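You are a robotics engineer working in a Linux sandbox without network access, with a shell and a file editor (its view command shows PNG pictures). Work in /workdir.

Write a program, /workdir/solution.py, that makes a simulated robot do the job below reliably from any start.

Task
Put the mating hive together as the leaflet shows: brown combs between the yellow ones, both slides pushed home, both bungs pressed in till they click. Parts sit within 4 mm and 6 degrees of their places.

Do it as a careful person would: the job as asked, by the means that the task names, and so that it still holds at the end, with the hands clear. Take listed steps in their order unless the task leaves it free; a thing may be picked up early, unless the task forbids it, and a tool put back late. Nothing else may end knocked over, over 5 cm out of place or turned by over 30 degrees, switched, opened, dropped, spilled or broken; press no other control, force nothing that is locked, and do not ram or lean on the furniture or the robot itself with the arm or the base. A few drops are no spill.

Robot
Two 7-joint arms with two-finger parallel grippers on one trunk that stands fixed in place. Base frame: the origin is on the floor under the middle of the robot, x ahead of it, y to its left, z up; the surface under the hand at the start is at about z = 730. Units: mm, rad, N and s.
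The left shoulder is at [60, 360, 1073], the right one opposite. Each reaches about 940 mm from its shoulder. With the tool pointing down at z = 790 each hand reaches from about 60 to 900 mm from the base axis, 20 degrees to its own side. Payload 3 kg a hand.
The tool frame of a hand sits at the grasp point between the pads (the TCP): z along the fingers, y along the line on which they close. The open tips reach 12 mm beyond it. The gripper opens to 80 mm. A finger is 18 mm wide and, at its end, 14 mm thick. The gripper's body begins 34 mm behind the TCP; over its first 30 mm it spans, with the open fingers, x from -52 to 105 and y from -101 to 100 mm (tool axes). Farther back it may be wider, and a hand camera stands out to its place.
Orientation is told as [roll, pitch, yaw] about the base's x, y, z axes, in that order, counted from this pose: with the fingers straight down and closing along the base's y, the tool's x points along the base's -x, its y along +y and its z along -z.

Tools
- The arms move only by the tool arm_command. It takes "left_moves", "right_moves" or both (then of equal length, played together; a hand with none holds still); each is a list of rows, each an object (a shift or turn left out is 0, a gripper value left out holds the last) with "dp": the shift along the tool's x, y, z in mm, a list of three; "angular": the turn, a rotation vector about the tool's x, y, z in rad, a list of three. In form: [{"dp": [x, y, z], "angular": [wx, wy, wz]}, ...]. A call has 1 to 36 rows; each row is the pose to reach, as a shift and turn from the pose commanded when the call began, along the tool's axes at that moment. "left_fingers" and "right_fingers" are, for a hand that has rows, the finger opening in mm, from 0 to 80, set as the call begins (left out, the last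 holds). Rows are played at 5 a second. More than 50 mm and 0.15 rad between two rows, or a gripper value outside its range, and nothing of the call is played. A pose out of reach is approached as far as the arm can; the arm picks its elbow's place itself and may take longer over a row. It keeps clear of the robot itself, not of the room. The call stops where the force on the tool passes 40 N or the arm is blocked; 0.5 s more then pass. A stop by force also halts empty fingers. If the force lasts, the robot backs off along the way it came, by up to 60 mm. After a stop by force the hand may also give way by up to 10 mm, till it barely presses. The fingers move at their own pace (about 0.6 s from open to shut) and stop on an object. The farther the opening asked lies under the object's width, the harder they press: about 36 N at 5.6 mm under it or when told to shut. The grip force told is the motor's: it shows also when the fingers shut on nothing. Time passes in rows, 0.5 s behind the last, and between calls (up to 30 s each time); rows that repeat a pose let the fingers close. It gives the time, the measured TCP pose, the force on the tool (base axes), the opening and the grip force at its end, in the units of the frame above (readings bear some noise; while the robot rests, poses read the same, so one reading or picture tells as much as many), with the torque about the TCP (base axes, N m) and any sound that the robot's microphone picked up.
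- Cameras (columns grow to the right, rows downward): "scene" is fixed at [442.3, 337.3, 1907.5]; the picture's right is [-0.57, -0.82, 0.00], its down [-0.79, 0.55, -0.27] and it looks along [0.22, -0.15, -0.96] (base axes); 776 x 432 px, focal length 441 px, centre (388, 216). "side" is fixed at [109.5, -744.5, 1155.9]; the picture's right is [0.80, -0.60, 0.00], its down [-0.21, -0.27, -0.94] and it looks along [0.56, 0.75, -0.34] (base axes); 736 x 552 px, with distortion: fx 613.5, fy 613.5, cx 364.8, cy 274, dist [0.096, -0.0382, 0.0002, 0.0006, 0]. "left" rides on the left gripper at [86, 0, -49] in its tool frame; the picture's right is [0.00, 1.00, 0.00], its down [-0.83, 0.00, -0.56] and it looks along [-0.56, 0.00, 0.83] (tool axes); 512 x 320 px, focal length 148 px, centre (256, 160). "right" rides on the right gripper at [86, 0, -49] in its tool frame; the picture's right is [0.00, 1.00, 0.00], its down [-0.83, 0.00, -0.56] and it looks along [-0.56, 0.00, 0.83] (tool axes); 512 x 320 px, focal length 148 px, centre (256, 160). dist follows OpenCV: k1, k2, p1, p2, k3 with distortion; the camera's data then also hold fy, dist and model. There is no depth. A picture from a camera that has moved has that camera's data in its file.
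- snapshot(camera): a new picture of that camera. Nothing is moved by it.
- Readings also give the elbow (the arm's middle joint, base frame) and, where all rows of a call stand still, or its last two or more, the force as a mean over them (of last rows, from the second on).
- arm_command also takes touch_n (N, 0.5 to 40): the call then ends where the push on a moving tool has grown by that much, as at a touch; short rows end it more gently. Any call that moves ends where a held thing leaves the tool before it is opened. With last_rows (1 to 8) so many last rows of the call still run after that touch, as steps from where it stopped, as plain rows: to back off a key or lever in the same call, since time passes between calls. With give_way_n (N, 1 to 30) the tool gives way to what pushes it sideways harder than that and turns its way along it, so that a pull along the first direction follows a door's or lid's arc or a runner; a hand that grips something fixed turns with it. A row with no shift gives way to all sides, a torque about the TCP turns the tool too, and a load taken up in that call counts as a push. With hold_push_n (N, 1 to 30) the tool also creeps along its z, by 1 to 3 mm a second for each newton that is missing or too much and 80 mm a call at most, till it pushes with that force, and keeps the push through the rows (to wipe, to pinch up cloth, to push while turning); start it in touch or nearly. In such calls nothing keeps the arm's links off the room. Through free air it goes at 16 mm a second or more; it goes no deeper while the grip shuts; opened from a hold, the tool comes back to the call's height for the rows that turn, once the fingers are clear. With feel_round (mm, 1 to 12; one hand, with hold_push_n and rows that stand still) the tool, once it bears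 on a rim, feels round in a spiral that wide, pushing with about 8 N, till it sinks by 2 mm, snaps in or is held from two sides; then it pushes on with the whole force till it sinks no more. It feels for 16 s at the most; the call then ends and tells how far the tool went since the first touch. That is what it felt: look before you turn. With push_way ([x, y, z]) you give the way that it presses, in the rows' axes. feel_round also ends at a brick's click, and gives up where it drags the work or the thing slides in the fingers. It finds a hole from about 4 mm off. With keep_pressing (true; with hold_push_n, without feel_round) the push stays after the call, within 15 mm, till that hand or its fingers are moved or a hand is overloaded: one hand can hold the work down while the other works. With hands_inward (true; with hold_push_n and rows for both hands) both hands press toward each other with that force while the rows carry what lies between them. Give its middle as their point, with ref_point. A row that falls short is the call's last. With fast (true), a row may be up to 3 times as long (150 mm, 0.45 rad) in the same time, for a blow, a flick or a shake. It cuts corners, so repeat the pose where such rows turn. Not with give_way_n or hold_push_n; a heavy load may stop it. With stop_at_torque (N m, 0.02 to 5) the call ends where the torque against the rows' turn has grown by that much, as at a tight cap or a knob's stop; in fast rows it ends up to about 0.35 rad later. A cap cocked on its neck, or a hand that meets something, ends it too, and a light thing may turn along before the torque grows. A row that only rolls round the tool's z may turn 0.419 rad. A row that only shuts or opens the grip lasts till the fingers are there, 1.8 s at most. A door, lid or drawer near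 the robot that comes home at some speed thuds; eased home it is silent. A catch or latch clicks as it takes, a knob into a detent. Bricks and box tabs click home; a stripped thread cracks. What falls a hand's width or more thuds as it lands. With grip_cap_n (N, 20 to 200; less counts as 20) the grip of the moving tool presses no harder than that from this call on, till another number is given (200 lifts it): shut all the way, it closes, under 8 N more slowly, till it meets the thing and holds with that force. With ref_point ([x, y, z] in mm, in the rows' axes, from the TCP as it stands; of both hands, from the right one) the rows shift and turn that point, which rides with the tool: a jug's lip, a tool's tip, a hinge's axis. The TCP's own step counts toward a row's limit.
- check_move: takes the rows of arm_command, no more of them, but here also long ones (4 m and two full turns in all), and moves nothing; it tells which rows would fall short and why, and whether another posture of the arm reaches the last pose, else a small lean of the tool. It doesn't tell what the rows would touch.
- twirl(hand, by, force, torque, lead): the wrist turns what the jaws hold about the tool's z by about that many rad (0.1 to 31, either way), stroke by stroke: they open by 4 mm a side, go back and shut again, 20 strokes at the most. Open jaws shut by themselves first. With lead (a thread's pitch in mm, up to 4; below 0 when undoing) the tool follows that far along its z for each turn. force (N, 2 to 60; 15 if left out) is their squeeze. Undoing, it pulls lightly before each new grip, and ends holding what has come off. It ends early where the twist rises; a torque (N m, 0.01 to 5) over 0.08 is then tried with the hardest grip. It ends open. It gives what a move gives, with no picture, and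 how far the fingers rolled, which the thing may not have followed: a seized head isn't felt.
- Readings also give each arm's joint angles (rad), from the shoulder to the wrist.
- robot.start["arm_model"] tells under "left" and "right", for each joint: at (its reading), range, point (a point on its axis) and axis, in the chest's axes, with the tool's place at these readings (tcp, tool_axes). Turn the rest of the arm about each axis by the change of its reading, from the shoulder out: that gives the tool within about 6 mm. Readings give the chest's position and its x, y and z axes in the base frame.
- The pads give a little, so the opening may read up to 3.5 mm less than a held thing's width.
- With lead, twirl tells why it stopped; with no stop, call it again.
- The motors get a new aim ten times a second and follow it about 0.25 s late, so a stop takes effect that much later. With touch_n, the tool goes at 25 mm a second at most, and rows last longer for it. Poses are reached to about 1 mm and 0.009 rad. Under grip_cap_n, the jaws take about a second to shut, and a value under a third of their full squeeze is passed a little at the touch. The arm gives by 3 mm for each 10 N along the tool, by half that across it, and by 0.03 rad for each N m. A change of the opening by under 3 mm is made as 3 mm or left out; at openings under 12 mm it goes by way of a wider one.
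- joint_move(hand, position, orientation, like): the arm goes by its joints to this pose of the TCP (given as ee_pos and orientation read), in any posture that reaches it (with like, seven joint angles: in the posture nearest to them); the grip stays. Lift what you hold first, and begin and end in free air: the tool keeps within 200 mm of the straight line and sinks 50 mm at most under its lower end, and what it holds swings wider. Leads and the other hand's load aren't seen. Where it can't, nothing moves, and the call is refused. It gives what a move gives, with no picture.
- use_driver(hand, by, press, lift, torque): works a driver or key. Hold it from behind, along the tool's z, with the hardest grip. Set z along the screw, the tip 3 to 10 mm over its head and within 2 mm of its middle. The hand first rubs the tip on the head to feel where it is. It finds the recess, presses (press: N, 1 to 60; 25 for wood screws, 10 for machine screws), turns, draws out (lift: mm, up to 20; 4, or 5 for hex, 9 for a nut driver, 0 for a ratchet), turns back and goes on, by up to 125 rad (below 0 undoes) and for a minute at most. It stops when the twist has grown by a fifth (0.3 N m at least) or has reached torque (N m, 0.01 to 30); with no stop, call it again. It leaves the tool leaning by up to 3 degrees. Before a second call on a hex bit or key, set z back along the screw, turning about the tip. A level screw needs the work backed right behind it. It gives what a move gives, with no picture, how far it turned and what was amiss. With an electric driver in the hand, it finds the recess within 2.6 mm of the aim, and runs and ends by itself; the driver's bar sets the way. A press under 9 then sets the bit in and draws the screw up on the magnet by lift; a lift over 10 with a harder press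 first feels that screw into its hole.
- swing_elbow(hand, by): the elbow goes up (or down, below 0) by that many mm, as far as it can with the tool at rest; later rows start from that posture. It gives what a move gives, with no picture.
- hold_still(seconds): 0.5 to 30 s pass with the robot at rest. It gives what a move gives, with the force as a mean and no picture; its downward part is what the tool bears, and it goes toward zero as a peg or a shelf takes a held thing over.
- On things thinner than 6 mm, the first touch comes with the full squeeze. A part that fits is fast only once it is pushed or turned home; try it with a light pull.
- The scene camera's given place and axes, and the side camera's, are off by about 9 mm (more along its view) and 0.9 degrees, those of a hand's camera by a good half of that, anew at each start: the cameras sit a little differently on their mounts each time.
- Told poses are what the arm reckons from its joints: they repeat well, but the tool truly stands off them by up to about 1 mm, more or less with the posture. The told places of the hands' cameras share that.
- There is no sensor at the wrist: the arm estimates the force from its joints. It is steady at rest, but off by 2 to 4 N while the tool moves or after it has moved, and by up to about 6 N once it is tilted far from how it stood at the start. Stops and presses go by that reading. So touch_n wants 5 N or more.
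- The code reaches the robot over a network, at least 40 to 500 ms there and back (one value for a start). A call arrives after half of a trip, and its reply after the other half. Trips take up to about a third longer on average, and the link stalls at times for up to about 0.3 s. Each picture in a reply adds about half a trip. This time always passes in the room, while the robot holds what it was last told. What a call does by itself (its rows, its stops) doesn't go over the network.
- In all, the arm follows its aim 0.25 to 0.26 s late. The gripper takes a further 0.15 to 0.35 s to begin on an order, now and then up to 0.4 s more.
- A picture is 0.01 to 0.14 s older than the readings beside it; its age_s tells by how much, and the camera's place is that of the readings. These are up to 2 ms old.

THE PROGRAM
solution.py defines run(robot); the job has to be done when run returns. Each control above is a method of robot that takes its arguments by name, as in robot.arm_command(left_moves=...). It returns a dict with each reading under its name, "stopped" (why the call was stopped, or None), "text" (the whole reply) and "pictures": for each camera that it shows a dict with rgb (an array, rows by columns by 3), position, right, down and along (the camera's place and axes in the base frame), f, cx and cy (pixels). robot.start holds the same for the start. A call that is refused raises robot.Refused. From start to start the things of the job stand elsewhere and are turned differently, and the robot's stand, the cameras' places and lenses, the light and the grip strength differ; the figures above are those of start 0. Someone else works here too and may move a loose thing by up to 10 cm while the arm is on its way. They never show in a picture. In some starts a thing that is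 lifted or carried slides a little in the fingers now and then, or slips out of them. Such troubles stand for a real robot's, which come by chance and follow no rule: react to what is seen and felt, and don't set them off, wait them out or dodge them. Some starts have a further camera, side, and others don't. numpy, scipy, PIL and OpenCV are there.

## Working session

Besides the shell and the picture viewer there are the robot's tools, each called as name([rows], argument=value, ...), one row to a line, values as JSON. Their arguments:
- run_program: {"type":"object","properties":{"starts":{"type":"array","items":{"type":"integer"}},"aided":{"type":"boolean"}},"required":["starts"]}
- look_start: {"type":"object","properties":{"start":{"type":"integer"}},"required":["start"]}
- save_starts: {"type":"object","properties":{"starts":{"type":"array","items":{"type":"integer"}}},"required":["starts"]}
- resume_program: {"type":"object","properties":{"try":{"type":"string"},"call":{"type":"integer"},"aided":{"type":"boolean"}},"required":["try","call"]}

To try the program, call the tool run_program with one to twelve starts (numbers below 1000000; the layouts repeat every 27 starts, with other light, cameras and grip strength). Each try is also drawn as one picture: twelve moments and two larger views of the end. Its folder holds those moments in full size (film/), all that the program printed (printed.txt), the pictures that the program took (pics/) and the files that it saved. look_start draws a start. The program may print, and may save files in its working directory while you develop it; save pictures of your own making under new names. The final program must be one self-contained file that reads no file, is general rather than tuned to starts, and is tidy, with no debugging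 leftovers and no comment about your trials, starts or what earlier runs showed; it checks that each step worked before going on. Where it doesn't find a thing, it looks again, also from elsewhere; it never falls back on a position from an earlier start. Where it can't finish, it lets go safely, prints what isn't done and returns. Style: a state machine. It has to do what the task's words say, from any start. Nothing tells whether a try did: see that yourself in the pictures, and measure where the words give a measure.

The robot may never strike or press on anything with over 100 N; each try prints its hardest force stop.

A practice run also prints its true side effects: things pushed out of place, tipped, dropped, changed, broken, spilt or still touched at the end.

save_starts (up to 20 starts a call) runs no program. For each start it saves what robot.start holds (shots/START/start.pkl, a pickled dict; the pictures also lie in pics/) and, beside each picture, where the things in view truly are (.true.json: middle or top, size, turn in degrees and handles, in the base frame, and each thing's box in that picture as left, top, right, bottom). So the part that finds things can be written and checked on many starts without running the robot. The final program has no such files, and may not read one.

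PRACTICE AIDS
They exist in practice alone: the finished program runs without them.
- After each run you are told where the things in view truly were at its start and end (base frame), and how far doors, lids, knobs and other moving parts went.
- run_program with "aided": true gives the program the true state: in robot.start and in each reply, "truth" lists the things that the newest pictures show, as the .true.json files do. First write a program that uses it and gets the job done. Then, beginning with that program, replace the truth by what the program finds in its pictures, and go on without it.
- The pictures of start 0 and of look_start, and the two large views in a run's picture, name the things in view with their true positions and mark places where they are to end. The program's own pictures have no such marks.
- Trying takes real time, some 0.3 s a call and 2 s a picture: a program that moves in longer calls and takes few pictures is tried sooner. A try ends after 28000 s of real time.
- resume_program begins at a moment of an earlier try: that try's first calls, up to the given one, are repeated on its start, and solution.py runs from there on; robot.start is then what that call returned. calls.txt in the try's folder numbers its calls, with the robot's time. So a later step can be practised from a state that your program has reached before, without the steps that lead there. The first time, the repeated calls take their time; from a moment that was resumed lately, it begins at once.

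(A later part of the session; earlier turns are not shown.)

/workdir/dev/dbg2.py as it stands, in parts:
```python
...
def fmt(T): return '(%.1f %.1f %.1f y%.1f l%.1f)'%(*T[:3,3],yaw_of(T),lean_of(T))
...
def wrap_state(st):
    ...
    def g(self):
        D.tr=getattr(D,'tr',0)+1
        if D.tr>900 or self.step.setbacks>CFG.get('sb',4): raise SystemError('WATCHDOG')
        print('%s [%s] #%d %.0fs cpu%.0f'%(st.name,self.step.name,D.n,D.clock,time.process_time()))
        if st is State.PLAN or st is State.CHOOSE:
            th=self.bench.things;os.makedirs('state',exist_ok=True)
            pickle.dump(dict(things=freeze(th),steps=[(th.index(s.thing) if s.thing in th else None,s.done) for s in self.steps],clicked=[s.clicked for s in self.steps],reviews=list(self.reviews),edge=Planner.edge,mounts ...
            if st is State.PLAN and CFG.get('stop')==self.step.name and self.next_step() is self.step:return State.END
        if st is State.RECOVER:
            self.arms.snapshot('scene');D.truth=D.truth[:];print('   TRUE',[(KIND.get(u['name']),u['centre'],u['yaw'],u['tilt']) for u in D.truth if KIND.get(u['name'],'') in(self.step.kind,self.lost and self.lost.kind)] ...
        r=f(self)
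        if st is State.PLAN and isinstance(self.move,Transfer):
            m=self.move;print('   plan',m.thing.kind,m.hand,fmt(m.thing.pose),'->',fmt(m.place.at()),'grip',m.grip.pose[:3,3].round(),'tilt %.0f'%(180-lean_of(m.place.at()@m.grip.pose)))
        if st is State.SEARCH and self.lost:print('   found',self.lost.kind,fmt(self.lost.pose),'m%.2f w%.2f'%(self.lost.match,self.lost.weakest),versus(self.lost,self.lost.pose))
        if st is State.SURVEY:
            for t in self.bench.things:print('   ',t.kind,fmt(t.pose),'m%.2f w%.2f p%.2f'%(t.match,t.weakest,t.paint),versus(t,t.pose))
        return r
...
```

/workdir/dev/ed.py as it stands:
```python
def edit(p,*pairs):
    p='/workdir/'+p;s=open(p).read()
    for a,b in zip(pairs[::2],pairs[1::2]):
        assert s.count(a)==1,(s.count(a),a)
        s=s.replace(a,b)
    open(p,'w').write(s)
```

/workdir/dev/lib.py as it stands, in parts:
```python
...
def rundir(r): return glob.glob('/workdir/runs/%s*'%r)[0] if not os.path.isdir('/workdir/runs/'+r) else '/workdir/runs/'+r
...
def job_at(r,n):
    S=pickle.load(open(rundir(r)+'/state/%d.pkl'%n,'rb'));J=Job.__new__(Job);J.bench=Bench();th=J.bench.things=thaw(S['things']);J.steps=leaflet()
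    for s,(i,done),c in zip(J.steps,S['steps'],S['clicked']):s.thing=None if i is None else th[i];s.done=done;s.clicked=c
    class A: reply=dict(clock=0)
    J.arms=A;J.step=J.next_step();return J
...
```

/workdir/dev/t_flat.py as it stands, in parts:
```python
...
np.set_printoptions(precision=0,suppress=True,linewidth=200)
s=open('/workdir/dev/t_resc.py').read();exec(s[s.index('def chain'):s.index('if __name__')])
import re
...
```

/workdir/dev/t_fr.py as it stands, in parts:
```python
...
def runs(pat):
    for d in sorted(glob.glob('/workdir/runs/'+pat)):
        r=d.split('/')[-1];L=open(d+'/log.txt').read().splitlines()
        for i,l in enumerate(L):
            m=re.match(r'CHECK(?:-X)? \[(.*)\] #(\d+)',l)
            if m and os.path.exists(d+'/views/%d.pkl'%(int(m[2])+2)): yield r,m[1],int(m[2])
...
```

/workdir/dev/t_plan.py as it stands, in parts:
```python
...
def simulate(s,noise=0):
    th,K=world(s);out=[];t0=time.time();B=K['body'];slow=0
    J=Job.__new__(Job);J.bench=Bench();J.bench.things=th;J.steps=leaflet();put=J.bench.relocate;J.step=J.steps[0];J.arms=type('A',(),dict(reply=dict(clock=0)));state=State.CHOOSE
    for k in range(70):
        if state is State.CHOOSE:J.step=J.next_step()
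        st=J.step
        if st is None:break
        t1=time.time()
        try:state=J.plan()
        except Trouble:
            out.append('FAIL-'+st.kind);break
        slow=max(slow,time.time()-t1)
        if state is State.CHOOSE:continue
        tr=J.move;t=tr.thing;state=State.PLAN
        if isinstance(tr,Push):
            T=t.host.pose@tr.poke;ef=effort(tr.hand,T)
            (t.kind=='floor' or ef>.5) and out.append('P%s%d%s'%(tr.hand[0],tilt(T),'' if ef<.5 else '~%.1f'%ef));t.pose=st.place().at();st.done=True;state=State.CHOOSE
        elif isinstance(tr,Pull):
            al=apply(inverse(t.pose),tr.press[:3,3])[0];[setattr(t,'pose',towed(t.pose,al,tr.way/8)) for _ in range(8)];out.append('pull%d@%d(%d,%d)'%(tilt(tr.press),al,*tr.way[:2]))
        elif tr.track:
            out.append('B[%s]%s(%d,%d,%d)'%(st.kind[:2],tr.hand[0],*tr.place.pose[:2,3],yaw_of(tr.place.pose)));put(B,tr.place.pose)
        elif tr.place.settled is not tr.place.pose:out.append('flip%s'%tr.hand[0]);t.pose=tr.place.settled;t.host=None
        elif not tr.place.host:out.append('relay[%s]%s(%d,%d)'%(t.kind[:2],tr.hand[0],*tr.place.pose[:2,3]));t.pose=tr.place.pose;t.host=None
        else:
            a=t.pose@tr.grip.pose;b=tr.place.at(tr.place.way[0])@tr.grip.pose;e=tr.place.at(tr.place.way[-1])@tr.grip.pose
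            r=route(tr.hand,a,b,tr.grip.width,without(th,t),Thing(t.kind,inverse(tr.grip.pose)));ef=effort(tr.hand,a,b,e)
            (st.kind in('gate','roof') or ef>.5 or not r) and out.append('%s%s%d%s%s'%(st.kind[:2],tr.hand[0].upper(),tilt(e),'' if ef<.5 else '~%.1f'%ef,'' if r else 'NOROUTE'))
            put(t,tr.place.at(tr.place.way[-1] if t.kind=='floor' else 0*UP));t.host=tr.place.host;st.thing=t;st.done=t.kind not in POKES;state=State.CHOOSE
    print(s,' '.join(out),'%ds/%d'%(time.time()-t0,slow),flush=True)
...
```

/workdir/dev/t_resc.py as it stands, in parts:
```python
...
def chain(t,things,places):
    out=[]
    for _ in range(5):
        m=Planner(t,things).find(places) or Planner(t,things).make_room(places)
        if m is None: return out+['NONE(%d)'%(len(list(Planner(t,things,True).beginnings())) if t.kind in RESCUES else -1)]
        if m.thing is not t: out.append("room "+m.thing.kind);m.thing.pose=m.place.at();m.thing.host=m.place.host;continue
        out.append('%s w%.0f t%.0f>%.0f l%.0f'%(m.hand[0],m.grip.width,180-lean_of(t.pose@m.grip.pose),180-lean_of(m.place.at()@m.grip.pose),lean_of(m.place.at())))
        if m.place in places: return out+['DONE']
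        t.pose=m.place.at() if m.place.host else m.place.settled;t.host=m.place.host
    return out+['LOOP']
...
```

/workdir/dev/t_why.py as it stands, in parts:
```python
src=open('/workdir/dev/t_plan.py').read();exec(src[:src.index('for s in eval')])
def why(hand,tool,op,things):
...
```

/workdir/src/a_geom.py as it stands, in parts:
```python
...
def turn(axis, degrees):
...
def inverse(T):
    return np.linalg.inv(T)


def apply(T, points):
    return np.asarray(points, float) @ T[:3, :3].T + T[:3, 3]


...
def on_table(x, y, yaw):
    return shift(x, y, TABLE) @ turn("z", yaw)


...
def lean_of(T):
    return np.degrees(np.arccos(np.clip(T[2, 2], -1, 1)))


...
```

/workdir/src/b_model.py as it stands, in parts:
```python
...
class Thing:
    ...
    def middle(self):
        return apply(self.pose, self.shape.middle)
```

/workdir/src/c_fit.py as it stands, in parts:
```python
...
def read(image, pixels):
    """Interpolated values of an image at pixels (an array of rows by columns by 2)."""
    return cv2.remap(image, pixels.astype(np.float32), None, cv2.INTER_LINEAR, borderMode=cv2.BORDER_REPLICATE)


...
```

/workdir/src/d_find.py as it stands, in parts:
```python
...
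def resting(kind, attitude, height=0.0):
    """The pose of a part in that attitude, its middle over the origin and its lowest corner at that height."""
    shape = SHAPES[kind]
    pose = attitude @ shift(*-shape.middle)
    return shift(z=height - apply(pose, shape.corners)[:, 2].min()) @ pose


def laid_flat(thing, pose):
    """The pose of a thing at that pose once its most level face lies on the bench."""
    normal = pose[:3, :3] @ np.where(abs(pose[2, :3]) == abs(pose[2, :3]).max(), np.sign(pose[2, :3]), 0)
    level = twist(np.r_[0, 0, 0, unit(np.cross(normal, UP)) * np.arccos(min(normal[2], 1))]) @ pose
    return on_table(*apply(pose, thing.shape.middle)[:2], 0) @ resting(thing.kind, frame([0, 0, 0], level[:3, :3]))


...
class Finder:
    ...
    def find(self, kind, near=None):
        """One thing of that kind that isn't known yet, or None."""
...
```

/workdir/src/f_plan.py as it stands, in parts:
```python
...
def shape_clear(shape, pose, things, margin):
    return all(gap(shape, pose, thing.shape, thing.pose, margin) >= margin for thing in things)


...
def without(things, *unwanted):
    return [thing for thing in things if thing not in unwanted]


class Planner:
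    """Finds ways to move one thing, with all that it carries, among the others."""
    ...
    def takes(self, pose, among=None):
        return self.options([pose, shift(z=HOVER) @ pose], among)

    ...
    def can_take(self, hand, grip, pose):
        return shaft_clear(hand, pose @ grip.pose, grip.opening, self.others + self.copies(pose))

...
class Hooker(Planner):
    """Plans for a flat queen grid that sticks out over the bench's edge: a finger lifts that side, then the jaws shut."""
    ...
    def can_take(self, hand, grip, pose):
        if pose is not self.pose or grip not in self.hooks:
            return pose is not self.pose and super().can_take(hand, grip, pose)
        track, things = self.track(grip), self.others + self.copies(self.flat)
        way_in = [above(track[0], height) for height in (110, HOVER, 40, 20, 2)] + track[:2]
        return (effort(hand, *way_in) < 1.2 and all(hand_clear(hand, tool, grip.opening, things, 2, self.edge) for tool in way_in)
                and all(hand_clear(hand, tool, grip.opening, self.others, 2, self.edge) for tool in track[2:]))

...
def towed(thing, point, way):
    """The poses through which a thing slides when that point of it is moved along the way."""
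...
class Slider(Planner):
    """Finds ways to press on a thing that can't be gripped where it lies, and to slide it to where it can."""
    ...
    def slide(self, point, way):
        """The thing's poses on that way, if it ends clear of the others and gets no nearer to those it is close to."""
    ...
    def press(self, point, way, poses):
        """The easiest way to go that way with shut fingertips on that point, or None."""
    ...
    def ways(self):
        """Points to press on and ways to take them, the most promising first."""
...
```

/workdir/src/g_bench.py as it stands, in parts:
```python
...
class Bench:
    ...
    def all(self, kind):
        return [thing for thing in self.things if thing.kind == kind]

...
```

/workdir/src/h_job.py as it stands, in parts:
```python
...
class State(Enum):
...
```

```bash
cd /workdir && sed -n 278,414p src/f_plan.py
```

```text
        takes, can_take = self.takes(self.pose), lru_cache(None)(partial(self.can_take, pose=self.pose))
        options = [(cost + winding(hand, self.pose @ grip.pose, place.at() @ grip.pose) / 300, hand, grip, place)
                   for place in places if self.way_free(place) for cost, hand, grip in self.puts(place, takes)]
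        for _, hand, grip, place in sorted(options, key=lambda option: option[0]):
            if can_take(hand, grip) and self.can_put(hand, grip, place):
                return Transfer(self.thing, hand, grip, place)
        return None

    def spots(self):
        """Groups of places in which the thing could be set down, the handiest first."""
        rests = [resting(self.thing.kind, attitude) for attitude in self.attitudes]
        if self.thing.kind == "grid":
            return ([Place(block, slot @ flip @ rest, *SLOT_WAYS["block"]) for rest in rests for flip in FLIPS]
                    for block in self.others if block.kind == "block" for slot in BLOCK_SLOTS)
        spots = sorted(itertools.product(range(590, 760, 30), range(-320, 321, 40)),
                       key=lambda spot: np.hypot(3 * (spot[0] - 600), spot[1]))
        rests = [turn("z", yaw) @ rest for rest in rests for yaw in range(0, 360, 30)]
        return ([Place(None, on_table(x, y, 0) @ rest) for rest in rests
                 if x + apply(rest, self.thing.shape.corners)[:, 0].min() > self.edge + 30] for x, y in spots[:60])

    def arrivals(self, place):
        """A place of rest, and if there is one, the place from which the thing tips into it."""
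        if not self.tip or place.pose[2, 0] > 0.5:
            return [place]
        tip, corners = turn("y", self.tip), self.thing.shape.corners
        pivot = corners[apply(place.pose @ tip, corners)[:, 2].argmin()]
        return [place, Place(None, place.pose @ about(pivot, tip), settled=place.pose)]

    def rests(self, places, beginnings=None):
        """Free places, in reach of one of these beginnings, from which one grip takes the thing to one of these places."""
        endings = list(self.endings(places[:24]))
        for group in self.spots() if endings else ():
            rated = []
            for place in group:
                in_reach = beginnings is None or any(self.puts(arrival, beginnings) for arrival in self.arrivals(place))
                if in_reach and (place.host or self.way_free(place)):
                    options = (cost for cost, *option in self.takes(place.at(), endings)[:12] if self.can_take(*option, place.at()))
                    rated.append((next(options, np.inf), place))
            yield from (place for cost, place in sorted(rated, key=lambda pair: pair[0]) if cost < 1.8)

    def relay(self, places):
        """A transfer to a place from which the thing can be taken on, or None."""
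        beginnings = list(self.beginnings())
        rests = itertools.islice(self.rests(places, beginnings), 60 if beginnings else 0)
        for place in itertools.chain.from_iterable(map(self.arrivals, rests)):
            for _, hand, grip in self.puts(place, beginnings)[:6]:
                if self.can_put(hand, grip, place):
                    return Transfer(self.thing, hand, grip, place)
        return None

    def push(self, place):
        """The easiest way to push the thing home in that place, or None."""
        seat = place.host.pose @ shift(*place.pose[:3, 3])
        start = shift(*(max(place.miss(self.thing.pose)[0], 0) + 9) * place.host.pose[:3, :3] @ place.outward) @ seat
        rated = [(cost + effort(hand, seat @ poke, above(start @ poke, 45)), hand, poke)
                 for hand in HANDS for poke, cost in POKES[self.thing.kind]]
        for cost, hand, poke in sorted(rated, key=lambda option: option[0]):
            if (cost < np.inf and shaft_clear(hand, start @ poke, 0, self.others + [self.thing])
                    and hand_clear(hand, seat @ poke, 0, self.others)):
                return Push(self.thing, hand, inverse(place.host.pose) @ seat @ poke)
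        return None

    def find(self, places):
        """The next move that brings the thing toward one of these places, or None."""
        return self.direct(places) or self.relay(places) or self.rescue(places)

    def rescue(self, places):
        """A move that sets the thing up again or slides it, when the usual grips don't serve as it lies, or None."""
        rests = []
        if self.thing.kind in RESCUES:
            rescuer = Planner(self.thing, self.things, True)
            rests = [place for rest in itertools.islice(self.rests(places), 36) for place in rescuer.arrivals(rest)]
        return rests and self.recover(self.pose, places, rests) or Slider(self.thing, self.things).find(places, rests)

    def recover(self, pose, places, rests):
        """A transfer by one of the further grips from that pose toward one of these rests, or None."""
        rescuer, flat = Planner(self.thing, self.things, True, pose), laid_flat(self.thing, pose)
        if self.thing.kind == "grid" and abs(flat[2, 0]) > 0.9 and max(apart(pose, flat)) < 7:
            sides = (0, 90, 180, 270) if apply(flat, self.thing.shape.middle)[0] < self.edge + 45 else ()
            return next(filter(None, (Hooker(self.thing, self.things, flat, side).find(places, rests) for side in sides)), None)
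        return rescuer.direct(rests) or rescuer.relay(rests)

    def make_room(self, places):
        """A transfer that takes a loose neighbour out of the way, or None."""
        things, middle = self.things, self.thing.middle
        for other in sorted(self.others, key=lambda other: np.linalg.norm(other.middle - middle))[:5]:
            built_in = other.host and other.host.kind in ("body", "crown")
            if other.kind in PARTS and not built_in and Planner(self.thing, without(things, other)).find(places):
                mover = Planner(other, things)
                return mover.direct([place for group in mover.spots() for place in group[::2]
                                     if np.linalg.norm(place.at()[:3, 3] - middle) > 130 + other.shape.radius][:120])
        return None


class Hooker(Planner):
    """Plans for a flat queen grid that sticks out over the bench's edge: a finger lifts that side, then the jaws shut."""

    ANGLE = 48

    def __init__(self, thing, things, flat, side):
        super().__init__(thing, things, True)
        half, rim = thing.shape.high[1] if side % 180 else thing.shape.middle[2], shift(*thing.shape.middle) @ turn("x", side)
        self.flat, self.pivot, self.outward = flat, apply(flat @ rim, [0, 0, -half]), (flat @ rim)[:3, 2]
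        self.hooks = [grip for aside in (0, -22, 22) for lean in range(-45, 46, 15) for grip in slanted(
            0, 0, lean, 3.8, 50, (abs(lean) + abs(aside)) / 60, rim @ shift(0, aside, half - 6) @ turn("z", 90))]
        self.pose, self.grips = self.raised(self.ANGLE), self.grips + self.hooks

    def raised(self, angle):
        return about(self.pivot, twist(np.r_[0, 0, 0, np.cross(self.outward, UP) * np.radians(angle)])) @ self.flat

    def track(self, grip):
        """The tool's way under the rim and up with it, as far as the closing jaws leave to do."""
        rim = [apply(self.raised(angle), grip.pose[:3, 3]) for angle in np.linspace(-9, self.ANGLE - 13, 8)]
        tools = [shift(*(point - rim[-1])) @ self.pose @ grip.pose for point in rim]
        return [tools[0] @ shift(z=-18)] + tools

    def can_take(self, hand, grip, pose):
        if pose is not self.pose or grip not in self.hooks:
            return pose is not self.pose and super().can_take(hand, grip, pose)
        track, things = self.track(grip), self.others + self.copies(self.flat)
        way_in = [above(track[0], height) for height in (110, HOVER, 40, 20, 2)] + track[:2]
        return (effort(hand, *way_in) < 1.2 and all(hand_clear(hand, tool, grip.opening, things, 2, self.edge) for tool in way_in)
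                and all(hand_clear(hand, tool, grip.opening, self.others, 2, self.edge) for tool in track[2:]))

    def find(self, places, rests=()):
        move = self.outward[0] < -0.5 and (self.direct(places) or self.direct(rests) or self.relay(rests))
        return move and Hook(*move[:4], self.track(move.grip))


def towed(thing, point, way):
    """The poses through which a thing slides when that point of it is moved along the way."""
    poses, count = [thing.pose], int(np.linalg.norm(way) / 18) + 1
    for k in range(count):
        pivot = point + way * k / count
        arm = (pivot - apply(poses[-1], thing.shape.middle)) * [1, 1, 0]
        angle = np.cross(arm, way / count)[2] / (arm @ arm + 0.6 * thing.shape.radius ** 2)
        poses.append(shift(*way / count) @ about(pivot, turn("z", np.degrees(angle))) @ poses[-1])
```

```bash
cd /workdir && cat src/h_job.py | sed -n 1,250p
```

```text
# ---------------------------------------------------------- the state machine

# Poses of the left hand (x, y, z, yaw, tilt), mirrored for the right one: two rounds of the bench, and out of the way.
TOURS = ([(600, 300, 1080, 0, -15), (690, 170, 1060, -35, -5), (790, 300, 1050, 0, 3), (700, 400, 1050, -90, -15),
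          (690, 500, 1060, 30, -8)],
         [(640, 110, 1040, 0, -12), (770, 130, 1050, -40, 12), (700, 280, 1040, 40, -10), (780, 430, 1050, 10, 5),
          (620, 450, 1040, -30, -18)])
PARKING = (490, 400, 1060, -50, 15)
PATIENCE = 8  # Setbacks in one step.
MOST_MOVES = 20  # Plans for one step.
TIME_LIMIT = 2400
NUDGES = np.array([(0, 0), (0, 0), (1, 0), (-1, 0), (0, 1), (0, -1), (1, 1), (-1, 1), (-1, -1), (1, -1),
                   (2, 0), (-2, 0), (0, 2), (0, -2)])
PLAY = {"floor": 2.0, "feeder": 1.7, "roof": 1.9}


def vantage(hand, x, y, z, yaw, tilt):
    return tool_pose(x, y * SIDE[hand], z, yaw * SIDE[hand], tilt)


class State(Enum):
    SURVEY = auto()
    CHOOSE = auto()
    PLAN = auto()
    APPROACH = auto()
    GRIP = auto()
    DRAG = auto()
    PULL = auto()
    HOOK = auto()
    CARRY = auto()
    INSERT = auto()
    RELEASE = auto()
    PUSH = auto()
    CHECK = auto()
    REVIEW = auto()
    RECOVER = auto()
    SEARCH = auto()
    FINISH = auto()
    END = auto()


class Job:
    """Each state is a method of the same name that gives the next state."""

    def __init__(self, robot):
        self.arms, self.bench, self.steps = Arms(robot), Bench(), leaflet()
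        self.step, self.move, self.origin, self.lost, self.likely = self.steps[0], None, None, None, []
        self.reviews, self.tours = ["roof", None], 0

    def run(self, state=State.SURVEY):
        while state is not State.END:
            try:
                state = getattr(self, state.name.lower())()
            except (Trouble, Lost, self.arms.robot.Refused) as setback:
                print(f"{self.step.name}: {setback}")
                self.step.setbacks += 1
                self.lost = getattr(setback, "thing", None)
                hopeless = self.step.setbacks > PATIENCE + 3 * bool(self.bench.held)
                state = State.END if state is State.FINISH else State.FINISH if hopeless else State.RECOVER

    # Helpers

    def go(self, hand, end, opening, **options):
        """Takes a hand, with what it holds, to a pose by a clear route."""
        arms = self.arms
        load = self.bench.held if self.bench.held and self.bench.held.hand == hand else None
        if max(apart(arms.tool(hand), end)) < 1.5 and (load or abs(arms.opening(hand) - opening) < 3):
            return
        path = route(hand, arms.tool(hand), end, max(opening, arms.opening(hand)), self.bench.standing, load)
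        if path is None:
            raise Trouble("no clear route")
        arms.travel(hand, *path, fingers=None if load else opening, **options)

    def park(self, hand):
        self.go(hand, vantage(hand, *PARKING), 80)
        if self.arms.wound_up(hand):
            self.arms.unwind(hand)
        self.arms.raise_elbow(hand)

    def unwind(self, hand):
        """Has a wound-up arm change its posture, high up and as much nearer to its shoulder as that takes."""
        arms = self.arms
        high = shift(z=max(TABLE + 300 - arms.tool(hand)[2, 3], 1)) @ arms.tool(hand)
        inward = (vantage(hand, *PARKING) - high)[:3, 3] * [1, 1, 0]
        for share in (0, 0.3, 0.6):
            arms.move(hand, shift(*inward * share) @ high, pace=15)
            if arms.tool(hand)[2, 3] < TABLE + 200 or arms.unwind(hand):
                break

    def reach(self, hand, end, opening):
        """Takes an empty hand to its next work, with the other one out of the way."""
        self.park(OTHER[hand])
        self.go(hand, end, opening)
        if self.arms.wound_up(hand):
            self.unwind(hand)
            self.go(hand, end, opening)
        self.arms.raise_elbow(hand)

    def rise(self, hand, height=HOVER):
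        tool = self.arms.tool(hand)
        self.arms.travel(hand, above(tool, 2), above(tool, 25), within_reach(hand, above(tool, height)), pace=15)

    def look(self):
        return [self.arms.snapshot(hand) for hand in HANDS]

    def tour(self):
        """Views of the whole bench from the free hands, from other places than the last time."""
        views, held = [], self.bench.held
        hands = without(HANDS, held and held.hand)
        for hand in hands:
            self.park(hand)
        if held:
            self.withdraw()
            self.go(held.hand, shift(z=40) @ vantage(held.hand, *PARKING), 0, pace=25, spin=5)
        for hand in hands:
            for spot in TOURS[self.tours % 2]:
                self.go(hand, vantage(hand, *spot), 80)
                views.append(self.arms.snapshot(hand))
            self.park(hand)
        self.tours += 1
        return views

    def circle(self, spot, height):
        """Views of one spot from all round it, from that height over it or as low as there is room."""
        hand, views = "left" if spot[1] > 0 else "right", []
        for twist_angle in (70, -10, -90, -170):
            turned = Posture(hand, tool_pose(max(spot[0], 560), *spot[1:])).twisted(twist_angle)
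            ends = (within_reach(hand, turned @ shift(z / 3, 0, -z)) for z in range(int(height), 400, 15))
            for end in itertools.islice((end for end in ends if hand_clear(hand, end, 80, self.bench.standing, 20)), 1):
                self.reach(hand, end, 80)
            views.append(self.arms.snapshot(hand))
        return views

    def hunt(self, thing, views, radius):
        """Searches these views for a part that may have fallen over, and looks from close by if they leave a doubt."""
        bench, last = self.bench, thing.pose
        if bench.find_fallen(thing, views, radius, self.likely) and thing.kind != "bung":
            return True
        if bench.find_fallen(thing, self.circle(thing.middle, 30 + 1.2 * thing.shape.radius), 50, self.likely):
            return True
        bench.hand_over(thing, last)
        return False

    def holding(self, offset):
        """The tool pose that has the held thing at that offset from its place."""
        return self.move.place.at(offset) @ inverse(self.move.thing.pose)

    def watch(self, margin=0.22):
        """Measures the thing in hand and its host in the same pictures; gives how far out of its place it is."""
        thing, hand, _, place, _ = self.move
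        views = self.look()
        self.bench.measure_held(thing, views, margin)
        if place.host:
            self.bench.measure(place.host, views, (5, 3, 2))
        return place.miss(self.arms.tool(hand) @ thing.pose)[0]

    def align(self, offset):
        for _ in range(3):
            self.arms.travel(self.move.hand, self.holding(offset), pace=5, touch_n=9)
            self.watch()
            if max(apart(self.arms.aims[self.move.hand], self.holding(offset))) < 0.8:
                break

    def thread(self, first, last, aside):
        """Takes the thing in hand past a catch, trying a little to each side if it snags."""
        thing, hand, _, place, _ = self.move
        level = thing.kind == "floor"  # Its thin edge is stroked down over the slot till it finds it.
        across = np.array([UP, 0 * UP]) if level else turn("z", 25 * self.step.setbacks)[:2, :3]
        stroke = 2.5 * UP * level
        marks = ((first + 4, 1), (0.8 * first + 0.2 * last, 1), (0.2 * first + 0.8 * last, -1), (last, 0))
        for nudge in NUDGES[:4 if level else None] @ across * PLAY.get(thing.kind, 1.4):
            offsets = [place.outward * out + stroke * share + aside + nudge for out, share in marks]
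            self.align(offsets[0])
            touched = self.arms.move(hand, *map(self.holding, offsets), pace=1.5, touch_n=8)
            if touched:
                self.check_grip()
                self.arms.travel(hand, shift(*place.host.pose[:3, :3] @ place.outward * 3) @ self.arms.tool(hand), pace=2)
            if self.watch(0.1 if touched else 0.22) < last + 2.5 and not touched:
                return
        raise Trouble("it doesn't go in")

    def check_grip(self):
        if self.arms.opening(self.move.hand) < self.move.grip.width / 2:
            raise Trouble("the fingers are empty")

    def withdraw(self):
        """Eases the thing in hand out of where it is."""
        thing, hand = self.move[:2]
        tool, way = self.arms.tool(hand), 22 * UP
        if thing.kind == "floor":
            slot = self.steps[0].places(self.bench.all("body")[0])[0]
            out, aside = slot.miss(tool @ thing.pose)
            if -5 < out < 134 and np.linalg.norm(aside) < 7:
                way = slot.host.pose[:3, :3] @ slot.outward * (136 - out)
        self.arms.travel(hand, shift(*way) @ tool, pace=5)

    def let_go(self, thing, opening, host=None):
        hand = thing.hand
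        self.bench.hand_over(thing, self.arms.tool(hand) @ thing.pose, host=host)
        self.arms.fingers(hand, opening)

    def next_step(self):
        return next((step for step in self.steps if not step.done), None)

    # States

    def survey(self):
        wanted, views = Counter(step.kind for step in self.steps) + Counter(["body"]), []
        for _ in range(3):
            views += self.tour()
            self.bench.things = identify(views[-20:])
            missing = wanted - Counter(thing.kind for thing in self.bench.things)
            if not missing and all(thing.match + thing.weakest > 1.04 for thing in self.bench.things if thing.kind not in FRAMES):
                break
        if missing:
            print("Not found:", ", ".join(missing))
        Planner.edge = Finder(views, self.bench.things).edge()
        return State.FINISH if missing else State.CHOOSE

    def choose(self):
        step = self.next_step()
        if self.reviews and self.reviews[0] == (step and step.kind):
            return State.REVIEW
        self.step = step or self.step
        return State.PLAN if step else State.FINISH

    def plan(self):
        step, things = self.step, self.bench.things
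        step.plans += 1
        if step.setbacks > PATIENCE or step.plans > MOST_MOVES or self.arms.reply["clock"] > TIME_LIMIT:
            return State.FINISH
        parts = [step.thing] if step.thing else without(self.bench.all(step.kind), *(other.thing for other in self.steps))
        body, places = self.bench.all("body")[0], step.places(self.bench.all(step.host)[0])
        planners = [Planner(part, things) for part in sorted(parts, key=lambda part: (bool(part.host), part.rests))]
        ideas = [lambda: step.entered() and step.pushes < 3 and planners[0].push(step.place()),
                 lambda: step.kind == "grid" and Stands(body, things).better(step, parts[0], 1.5),
                 *(partial(planner.direct if planner.thing.host else planner.find, places) for planner in planners),
                 lambda: step.entered() and planners[0].push(step.place()),
                 lambda: planners[0].thing.host and planners[0].find(places),
                 lambda: (step.entered() or not step.thing) and Stands(body, things).better(step, planners[0].thing),
                 lambda: planners[0].make_room(places)]
        self.move = next(filter(None, (idea() for idea in ideas)), None)
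        if self.move is None and max(step.misses()) < 7:
            print(f"{step.name}: it may be a little off its place, but can't be reached to mend that")
            step.accept()
            return State.CHOOSE
        if self.move is None:
            step.setbacks += 2
```

```bash
cd /workdir && cat src/h_job.py | sed -n 250,480p; cat src/z_run.py
```

```text
            step.setbacks += 2
            raise Trouble("no way to do it")
        return {Transfer: State.APPROACH, Pull: State.PULL, Hook: State.HOOK, Push: State.PUSH}[type(self.move)]

    def approach(self):
        thing, hand, grip, _, _ = self.move
        planned = thing.pose
        self.reach(hand, above(planned @ grip.pose, HOVER), grip.opening)
        self.bench.locate(thing, self.look())
        return State.PLAN if max(apart(planned, thing.pose)) > 5 else State.GRIP

    def grip(self):
        thing, hand, grip, place, track = self.move
        arms = self.arms
        arms.travel(hand, above(thing.pose @ grip.pose, 28), pace=15)
        self.bench.locate(thing, [arms.snapshot(hand)], (4, 2))
        tool = thing.pose @ grip.pose
        arms.move(hand, above(tool, 28), above(tool, 2), tool, pace=3, touch_n=9)
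        if max(apart(arms.tool(hand), tool)) > 2.5 or abs(arms.fingers(hand, 0) - grip.width) > 4:
            thing.failed_grips.append((hand, grip))
            raise Trouble("the fingers didn't get hold of the part")
        if track:
            return State.DRAG
        self.origin = place if thing.host and thing.host.kind in ("body", "crown") else present_place(thing)
        self.bench.hand_over(thing, gripped(inverse(arms.tool(hand)) @ thing.pose, grip), hand)
        return State.CARRY

    def drag(self):
        thing, hand, grip, _, track = self.move
        # Scraping over the bench would shake the floor slide out, so once that is in the body is lifted a little.
        lift, tools = shift(z=12 if self.steps[0].thing else 2), [pose @ grip.pose for pose in track]
        try:
            self.arms.travel(hand, lift @ self.arms.tool(hand), *(lift @ tool for tool in tools), pace=10, spin=2.5)
            self.arms.travel(hand, tools[-1], pace=3)
        finally:
            reached = self.arms.tool(hand) @ inverse(grip.pose)
            self.bench.relocate(thing, on_table(*reached[:2, 3], yaw_of(reached)))
        self.arms.fingers(hand, grip.opening)
        self.rise(hand)
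        self.bench.measure(thing, self.look(), (10, 6, 3, 2))
        return State.PLAN

    def pull(self):
        thing, hand, point, press, way = self.move
        arms, planned = self.arms, thing.pose
        self.reach(hand, above(press, HOVER), 0)
        self.bench.measure(thing, self.look())
        if max(apart(planned, thing.pose)) > 5:
            return State.PLAN
        moved = (thing.middle - apply(planned, thing.shape.middle)) * [1, 1, 0]
        arms.travel(hand, shift(*moved) @ press, pace=12)
        if not arms.move(hand, shift(*moved - 24 * UP) @ press, pace=1.2, touch_n=7):
            raise Lost(thing)
        start = arms.tool(hand)
        arms.move(hand, shift(*way - moved) @ start, pace=6, hold_push_n=12, push_way=(start[:3, :3].T @ -UP).tolist())
        poses = towed(thing, point + moved, (arms.tool(hand) - start)[:3, 3] * [1, 1, 0])
        thing.pose, thing.rests = laid_flat(thing, poses[-1]), True
        self.rise(hand)
        self.bench.measure(thing, self.look(), (12, 6, 3, 2), [poses[0], laid_flat(thing, poses[len(poses) // 2])])
        return State.PLAN

    def hook(self):
        thing, hand, grip, place, track = self.move
        planned = thing.pose
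        self.reach(hand, above(track[0], 110), grip.opening)
        self.bench.measure(thing, self.look())
        if max(apart(planned, thing.pose)) > 3:
            return State.PLAN
        self.arms.travel(hand, above(track[0], 25), pace=12)
        stopped = self.arms.move(hand, above(track[0], 2), *track, pace=4, touch_n=10)
        if stopped or not grip.width / 2 < self.arms.fingers(hand, 0) < grip.width + 4:
            self.arms.fingers(hand, grip.opening)
            self.arms.move(hand, *track[:0 if stopped else None][::-1], track[0], pace=4)
            raise Lost(thing)
        self.origin = place
        self.bench.hand_over(thing, inverse(grip.pose), hand)
        return State.CARRY

    def carry(self):
        thing, hand, grip, place, _ = self.move
        self.withdraw()
        self.go(hand, self.holding(place.way[0]), grip.width, pace=25, spin=5)
        return State.INSERT

    def insert(self):
        thing, hand, grip, place, _ = self.move
        arms, end = self.arms, place.way[-1] @ place.outward
        out = self.watch(margin=0)
        if place.catches:
            before = place.outward * (place.catches[0][0] + 4)
            arms.travel(hand, *map(self.holding, [*place.way[:-1][:2], before]), pace=5, touch_n=9)
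        for first, out in place.catches:
            # The roof has to pass the crown board, which may lie a little off the body, before it meets the body.
            crown = thing.kind == "roof" and first > 15 and next(step for step in self.steps if step.kind == "crown")
            self.thread(first, out, crown.place().miss(crown.thing.pose)[1] if crown else 0)
        if out > end + 9:
            arms.travel(hand, self.holding(place.outward * (end + 6)), pace=5, touch_n=10)
        firm = thing.kind == "gate" and bool(place.host)
        arms.move(hand, self.holding(place.outward * (end or (-8 if firm else -1.5))), pace=1.2, touch_n=16 if firm else 7)
        self.check_grip()
        return State.RELEASE

    def release(self):
        thing, hand, grip, place, _ = self.move
        self.let_go(thing, letting_go(thing, grip, place), place.host)
        if not place.host:
            thing.pose, thing.rests = place.settled, place is not self.origin or stands_on_bench(place.pose)
        elif place.host.kind == self.step.host:
            self.step.thing, self.step.pushes = thing, 0
        self.rise(hand, 45)
        return State.PLAN if self.step.entered() else State.CHECK

    def push(self):
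        thing, hand, poke = self.move
        step, arms, place = self.step, self.arms, self.step.place()

        def tool(out):
            return place.host.pose @ shift(*place.outward * out) @ poke

        self.reach(hand, above(tool(max(step.misses()[0], 0) + 9), 45), 0)
        self.bench.locate(thing, self.look(), place=place)
        if step.seated():
            step.accept()
            return State.CHOOSE
        if not step.entered():
            raise Trouble("it isn't in its way in")
        start, clicks = tool(max(step.misses()[0], 0) + 9), arms.clicks
        step.pushes += 1
        arms.travel(hand, above(start, 45), above(start, 2), start, pace=5, touch_n=9)
        if thing.kind == "floor":
            arms.move(hand, tool(-3), pace=2, touch_n=12)
        else:
            for depth, pace in ((5, 2), (10, 2), (15, 2), (20, 2), (30, 1 + step.pushes * 2)):
                if arms.move(hand, tool(-depth), pace=pace) or arms.clicks > clicks:
                    break
            step.clicked |= arms.clicks > clicks
        arms.travel(hand, tool(9), above(tool(9), 45), pace=8, fingers=None)
        thing.pose = place.host.pose @ place.pose
        return State.CHECK

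    def check(self):
        thing, step = self.move.thing, self.step
        if not (thing.host and thing.host.kind == step.host):
            self.bench.locate(thing, self.look(), (8, 5, 3, 2))
            return State.CHOOSE
        views = self.look()
        self.bench.locate(thing, views, place=step.place())
        if not step.seated():
            self.rise(self.move.hand, 50)
            self.bench.locate(thing, views + self.look(), place=step.place())
        if not step.seated():
            raise Trouble("it isn't home")
        step.accept()
        return State.CHOOSE

    def review(self):
        """Looks over the parts that later work can shift, before the roof goes on and at the end."""
        body, kinds = self.bench.all("body")[0], ("floor", "crown" if self.reviews.pop(0) else "roof")
        x, y, _ = apply(body.pose, [0, -50, 0])
        hand = "left" if y > 20 else "right"
        self.reach(hand, within_reach(hand, tool_pose(x, y, TABLE + 235, yaw_of(body.pose) + 90, 5)), 80)
        views = self.look()
        for step in self.steps:
            if step.done and step.kind in kinds:
                self.bench.locate(step.thing, views, place=step.place())
                if step.seated(0.7):
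                    step.accept()
                else:
                    step.done, step.pushes = False, 0
        return State.CHOOSE

    def recover(self):
        arms, held = self.arms, self.bench.held
        self.likely = []
        if self.step.kind == "roof" and not self.step.thing:  # The crown board may have shifted into its way.
            self.reviews = ["roof", None]
        if held and arms.fingers(held.hand, 0) < self.move.grip.width / 2:
            self.let_go(held, 30)
            self.lost, self.likely = held, [self.origin, self.move.place]
        elif held and not self.lost and (self.step.setbacks % 2 == 0 or self.step.setbacks > PATIENCE):
            held.failed_grips.append((held.hand, self.move.grip))
            self.move = self.move._replace(place=self.origin)
        for hand in without(HANDS, self.bench.held and self.bench.held.hand):
            if arms.tool(hand)[2, 3] < TABLE + 230:
                if isinstance(self.move, (Transfer, Hook)) and 2 < arms.opening(hand) < self.move.grip.opening - 3:
                    arms.fingers(hand, min(arms.opening(hand) + 8, self.move.grip.opening))
                self.rise(hand)
        for hand in filter(arms.wound_up, HANDS):
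            if self.bench.held and held.hand == hand and held.kind == "floor":
                self.withdraw()
            self.unwind(hand)
        if self.bench.held:
            return State.SEARCH if self.lost else State.CARRY
        return State.SEARCH if self.lost or self.step.setbacks % 2 == 0 else State.CHOOSE

    def search(self):
        """Looks for a lost thing from here, then from all round it; failing that, looks at everything again."""
        lost, bench, dropped = self.lost, self.bench, bool(self.likely)
        may_lie = lost and lost.kind in PARTS and not bench.held
        found = lost and not dropped and bench.find_again(lost, self.look(), 170, 0.5)
        if may_lie and not found:
            found = self.hunt(lost, self.circle(np.r_[lost.middle[:2], TABLE], 200 + lost.shape.radius), 200)
        if not found:
            views = self.tour()
            for thing in [thing for thing in bench.standing if not thing.host and thing is not lost]:
                try:
                    bench.measure(thing, nearest_views(views, thing, 5))
                except Lost:
                    bench.find_again(thing, views, 170, 0.4)
            if lost and not (self.hunt(lost, views, 450) if may_lie else bench.find_again(lost, views, 450, 0.4)):
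                raise Lost(lost)
        if dropped:
            self.step.claim(lost, bench.all(self.step.host)[0])
        for step in self.steps:
            step.done = step.done and step.seated(0.7)
        return State.CARRY if bench.held else State.CHOOSE

    def finish(self):
        for step in self.steps:
            if not step.done:
                print("Not done:", step.name)
        held = self.bench.held
        if held:
            hand, tool = held.hand, self.arms.tool(held.hand)
            lowest = apply(tool @ held.pose, held.shape.corners)[:, 2].min()
            self.arms.move(hand, shift(z=TABLE - lowest) @ tool, pace=4, touch_n=7)
            self.let_go(held, self.move.grip.opening)
            self.rise(hand)
        for hand in HANDS:
            self.park(hand)
        return State.END


def run(robot):
    Job(robot).run()
```

```bash
cd /workdir && cat > /tmp/e1.py <<'EOF'
exec(open('dev/ed.py').read())
edit('dev/t_plan.py',"al=apply(inverse(t.pose),tr.press[:3,3])[0];[setattr(t,'pose',towed(t.pose,al,tr.way/8)) for _ in range(8)];","al=apply(inverse(t.pose),tr.point)[0];t.pose=towed(t,tr.point,tr.way)[-1];")
edit('dev/t_resc.py',"        if m.thing is not t:","        if isinstance(m,Pull): out.append('pull %s(%d,%d)'%(m.hand[0],*m.way[:2]));t.pose=laid_flat(t,towed(t,m.point,m.way)[-1]);continue\n        if isinstance(m,Hook): out.append('HOOK')\n        if m.thing is not t:","range(5)","range(7)")
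edit('dev/dbg2.py',"isinstance(self.move,Transfer):","isinstance(self.move,Pull):\n            m=self.move;print('   plan PULL',m.thing.kind,m.hand,fmt(m.thing.pose),m.point.round(),m.way.round(),'tilt %.0f'%(180-lean_of(m.press)))\n        if st is State.PLAN and isinstance(self.move,(Transfer,Hook)):")
EOF
python /tmp/e1.py; cat dev/tf; cat dev/t_flat.py 2>/dev/null; cat dev/tr; cat dev/tp; grep -n "def laid_flat" -A14 src/*.py
```

```text
#!/bin/bash
cd /workdir; export OMP_NUM_THREADS=1; (timeout 560 python dev/t_flat.py $1 0 $2 >/tmp/h0 2>&1 & timeout 560 python dev/t_flat.py $1 1 $2 >/tmp/h1 2>&1; wait); sort -n /tmp/h0 /tmp/h1
# offline: fallen flat things at random places. python dev/t_flat.py KIND PART N
_a=sys.argv[:] if 'sys' in dir() else __import__('sys').argv[:]
exec(open('/workdir/dev/lib.py').read())
np.set_printoptions(precision=0,suppress=True,linewidth=200)
s=open('/workdir/dev/t_resc.py').read();exec(s[s.index('def chain'):s.index('if __name__')])
import re
kind,part,N=_a[1],int(_a[2]),int(_a[3]);runs=[d.split('/')[-1] for d in sorted(glob.glob('/workdir/runs/037*'))]
for n in range(part,N,2):
    rg=np.random.default_rng(n);r=runs[n%len(runs)];name={'grid':'queen grid','feeder':'feeder','comb':'brown comb 1','gate':'entrance slide','foundation':'yellow frame by the grid'}[kind]
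    c=[int(x) for x in re.findall(r'APPROACH \[%s\] #(\d+)'%name,open(rundir(r)+'/log.txt').read())][-1]
    J=job_at(r,c);things=J.bench.things;t=[u for u in things if u.kind==kind and not (u.host and u.host.kind=='body')][0];home=t.middle;t.host=None;t.rests=False
    body=J.bench.all('body')[0]
    while True:
        p=home+(body.middle-home)*rg.uniform(0,.5)+rg.normal(size=3)*65
        t.pose=on_table(p[0],p[1],rg.uniform(0,360))@resting(kind,turn('y',rg.choice([90,-90])))
        if p[0]>550 and shape_clear(t.shape,t.pose,without(things,t),1) and (abs(apply(inverse(body.pose),t.middle)[:2])>(136,69)).any():break
    t0=time.time();m=t.middle;c=chain(t,things,J.step.places(body))
    print(n,r[9:],kind,m[:2],'%.0fs'%(time.time()-t0),' | '.join(c),flush=True)
#!/bin/bash
cd /workdir; export OMP_NUM_THREADS=1; (python dev/t_resc.py 0 $1 >/tmp/h0 2>&1 & python dev/t_resc.py 1 $1 >/tmp/h1 2>&1; wait); sort -k2,2 -k1,1 /tmp/h0 /tmp/h1
#!/bin/bash
export OMP_NUM_THREADS=1 OPENBLAS_NUM_THREADS=1; cd /workdir; L=${1:-"list(range(27))"}
python dev/t_plan.py "$L[::2]" > /tmp/a & python dev/t_plan.py "$L[1::2]" > /tmp/b; wait; cat /tmp/a /tmp/b | sort -n
src/d_find.py:23:def laid_flat(thing, pose):
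src/d_find.py-24-    """The pose of a thing at that pose once its most level face lies on the bench."""
src/d_find.py-25-    normal = pose[:3, :3] @ np.where(abs(pose[2, :3]) == abs(pose[2, :3]).max(), np.sign(pose[2, :3]), 0)
src/d_find.py-26-    level = twist(np.r_[0, 0, 0, unit(np.cross(normal, UP)) * np.arccos(min(normal[2], 1))]) @ pose
src/d_find.py-27-    return on_table(*apply(pose, thing.shape.middle)[:2], 0) @ resting(thing.kind, frame([0, 0, 0], level[:3, :3]))
src/d_find.py-28-
src/d_find.py-29-
src/d_find.py-30-def about(point, rotation):
src/d_find.py-31-    return shift(*point) @ rotation @ shift(*-np.asarray(point, float))
src/d_find.py-32-
src/d_find.py-33-
src/d_find.py-34-def loose(thing):
src/d_find.py-35-    """The prior for a thing that may have shifted on what it stands on."""
src/d_find.py-36-    if thing.rests:
src/d_find.py-37-        return stiffness(thing.pose, (10, 10, 0.05), (0.03, 0.03, 5))
```

```bash
cd /workdir && time dev/tf grid 16
```

```text
0 120 grid [ 567. -193.] 31s pull l(-32,73) | NONE(0)
1 121 grid [ 741. -281.] 33s room feeder | pull r(-205,10) | NONE(0)
2 122 grid [586.  -2.] 5s pull l(-50,-28) | HOOK | l w4 t90>15 l90 | l w4 t45>45 l0 | r w4 t0>0 l0 | DONE
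3 123 grid [ 603. -364.] 20s room bung | pull r(-68,4) | NONE(0)
4 124 grid [550. -99.] 9s pull l(-15,8) | HOOK | r w4 t90>15 l90 | r w4 t45>45 l0 | r w4 t0>0 l0 | DONE
5 125 grid [595. -75.] 26s pull l(-59,45) | NONE(0)
6 126 grid [ 886. -207.] 2s NONE(0)
7 127 grid [586. -81.] 1s pull l(-51,51) | HOOK | r w4 t90>0 l0 | DONE
8 128 grid [ 591. -118.] 44s pull l(-56,-62) | NONE(0)
9 129 grid [583. -39.] 4s pull l(-48,39) | HOOK | l w4 t90>15 l90 | l w4 t45>45 l0 | r w4 t0>0 l0 | DONE
10 138 grid [582. -77.] 6s pull l(-46,46) | HOOK | l w4 t90>15 l90 | l w4 t45>45 l0 | r w4 t0>0 l0 | DONE
11 144 grid [ 564. -207.] 33s pull l(-28,86) | NONE(0)
12 120 grid [ 559. -176.] 1s pull l(-24,25) | HOOK | l w4 t90>15 l0 | DONE
13 121 grid [586.  -7.] 7s pull l(-50,6) | HOOK | r w4 t90>0 l90 | l w4 t60>30 l0 | r w4 t0>0 l0 | DONE
14 122 grid [575. -92.] 1s pull l(-40,32) | HOOK | l w4 t90>0 l0 | DONE
15 123 grid [579. -86.] 4s pull l(-44,26) | HOOK | l w4 t90>15 l90 | r w4 t45>45 l0 | r w4 t0>0 l0 | DONE
real	2m7.321s
user	3m45.575s
sys	0m0.128s
```

```bash
cd /workdir && cat > /tmp/dh.py <<'EOF'
import sys
sys.argv=['x','grid','0','0']
exec(open('/workdir/dev/t_flat.py').read())
def case(n):
    rg=np.random.default_rng(n);r=runs[n%len(runs)];name='queen grid'
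    c=[int(x) for x in re.findall(r'APPROACH \[%s\] #(\d+)'%name,open(rundir(r)+'/log.txt').read())][-1]
    J=job_at(r,c);things=J.bench.things;t=[u for u in things if u.kind==kind and not (u.host and u.host.kind=='body')][0];home=t.middle;t.host=None;t.rests=False
    body=J.bench.all('body')[0]
    while True:
        p=home+(body.middle-home)*rg.uniform(0,.5)+rg.normal(size=3)*65
        t.pose=on_table(p[0],p[1],rg.uniform(0,360))@resting(kind,turn('y',rg.choice([90,-90])))
        if p[0]>550 and shape_clear(t.shape,t.pose,without(things,t),1) and (abs(apply(inverse(body.pose),t.middle)[:2])>(136,69)).any():break
    return J,t,things,J.step.places(body)
for n in (5,8,0,11,3,1):
    J,t,things,places=case(n)
    print(n,t.middle,[(u.kind,u.middle[:2]) for u in things if u is not t and np.linalg.norm(u.middle-t.middle)<260])
    S=Slider(t,things);k=0
    rests=list(itertools.islice(Planner(t,things).rests(places),36));print(' rests',len(rests))
    for point,way in S.ways():
        poses=S.slide(point,way)
        if not poses: continue
        flat=laid_flat(t,poses[-1]);o=[]
        for side in (0,90,180,270):
            H=Hooker(t,things,flat,side)
            if H.outward[0]<-.5:
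                tk=[x for x in H.takes(H.pose) if x[2] in H.hooks];ct=[x for x in tk if H.can_take(x[1],x[2],H.pose)]
                o.append((side,round(np.degrees(np.arctan2(H.outward[1],-H.outward[0]))),len(tk),len(ct),bool(ct and H.find(places,rests))))
        print('  ',apply(flat,t.shape.middle)[:2],bool(S.press(point,way,poses)),o);k+=1
        if k>9:break
EOF
OMP_NUM_THREADS=1 python /tmp/dh.py
```

```text
5 [595. -75. 732.] [('body', array([741., -13.])), ('floor', array([719., -29.])), ('comb', array([616., 159.])), ('block', array([ 608., -226.])), ('gate', array([753., 118.])), ('feeder', array([ 622., -313.]))]
 rests 4
   [535. -30.] True [(180, -21, 34, 6, False)]
   [535.  -0.] False [(180, -21, 36, 4, False)]
   [535. -60.] True [(180, -21, 32, 6, False)]
   [535. -90.] True [(180, -21, 32, 6, False)]
   [535.  30.] True [(180, -21, 36, 3, False)]
8 [ 591. -118.  732.] [('body', array([731.,   6.])), ('floor', array([710., -12.])), ('block', array([ 718., -240.])), ('bung', array([ 569., -356.]))]
 rests 4
   [535. -60.] True [(270, -2, 38, 8, False)]
   [535. -90.] True [(270, -2, 38, 8, False)]
   [535. -30.] True [(270, -2, 38, 8, False)]
   [535.  -0.] True [(270, -2, 36, 8, False)]
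   [ 535. -120.] True [(270, -2, 36, 10, False)]
   [ 535. -150.] True [(270, -2, 36, 11, False)]
   [ 535. -180.] True [(270, -2, 32, 13, False)]
   [ 535. -210.] True [(270, -2, 28, 12, False)]
   [ 535. -240.] True [(270, -2, 24, 12, False)]
   [ 535. -270.] True [(270, -2, 24, 12, False)]
0 [ 567. -193.  732.] [('body', array([708., -32.])), ('floor', array([689., -52.])), ('block', array([ 641., -322.])), ('feeder', array([ 583., -423.]))]
 rests 4
   [ 535. -150.] True [(180, 58, 42, 3, False), (270, -32, 23, 10, False)]
   [ 535. -180.] True [(180, 58, 42, 3, False), (270, -32, 23, 10, False)]
   [ 535. -120.] True [(180, 58, 41, 5, False), (270, -32, 25, 10, False)]
   [535. -90.] True [(180, 58, 39, 5, False), (270, -32, 27, 8, False)]
   [ 535. -210.] True [(180, 58, 42, 3, False), (270, -32, 24, 9, False)]
11 [ 564. -207.  732.] [('body', array([730., -52.])), ('floor', array([710., -70.])), ('block', array([ 640., -328.])), ('feeder', array([ 597., -442.]))]
 rests 4
   [ 535. -180.] True [(180, -4, 30, 14, False)]
   [ 535. -150.] True [(180, -4, 34, 14, False)]
   [ 535. -210.] True [(180, -4, 26, 13, False)]
   [ 535. -120.] True [(180, -4, 36, 13, False)]
   [535. -90.] True [(180, -4, 36, 10, False)]
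   [535. -60.] True [(180, -4, 38, 10, False)]
   [535. -30.] True [(180, -4, 36, 10, False)]
   [535.   0.] True [(180, -4, 36, 10, False)]
   [535.  30.] True [(180, -4, 36, 10, False)]
   [535.  60.] True [(180, -4, 36, 12, False)]
3 [ 603. -364.  732.] [('roof', array([ 842., -392.])), ('block', array([ 631., -243.])), ('feeder', array([ 640., -533.])), ('bung', array([ 553., -460.])), ('bung', array([ 618., -449.]))]
 rests 4
1 [ 741. -281.  732.] [('roof', array([ 906., -296.])), ('block', array([ 655., -139.])), ('feeder', array([ 623., -266.])), ('bung', array([ 687., -376.])), ('bung', array([ 618., -433.]))]
 rests 4
```

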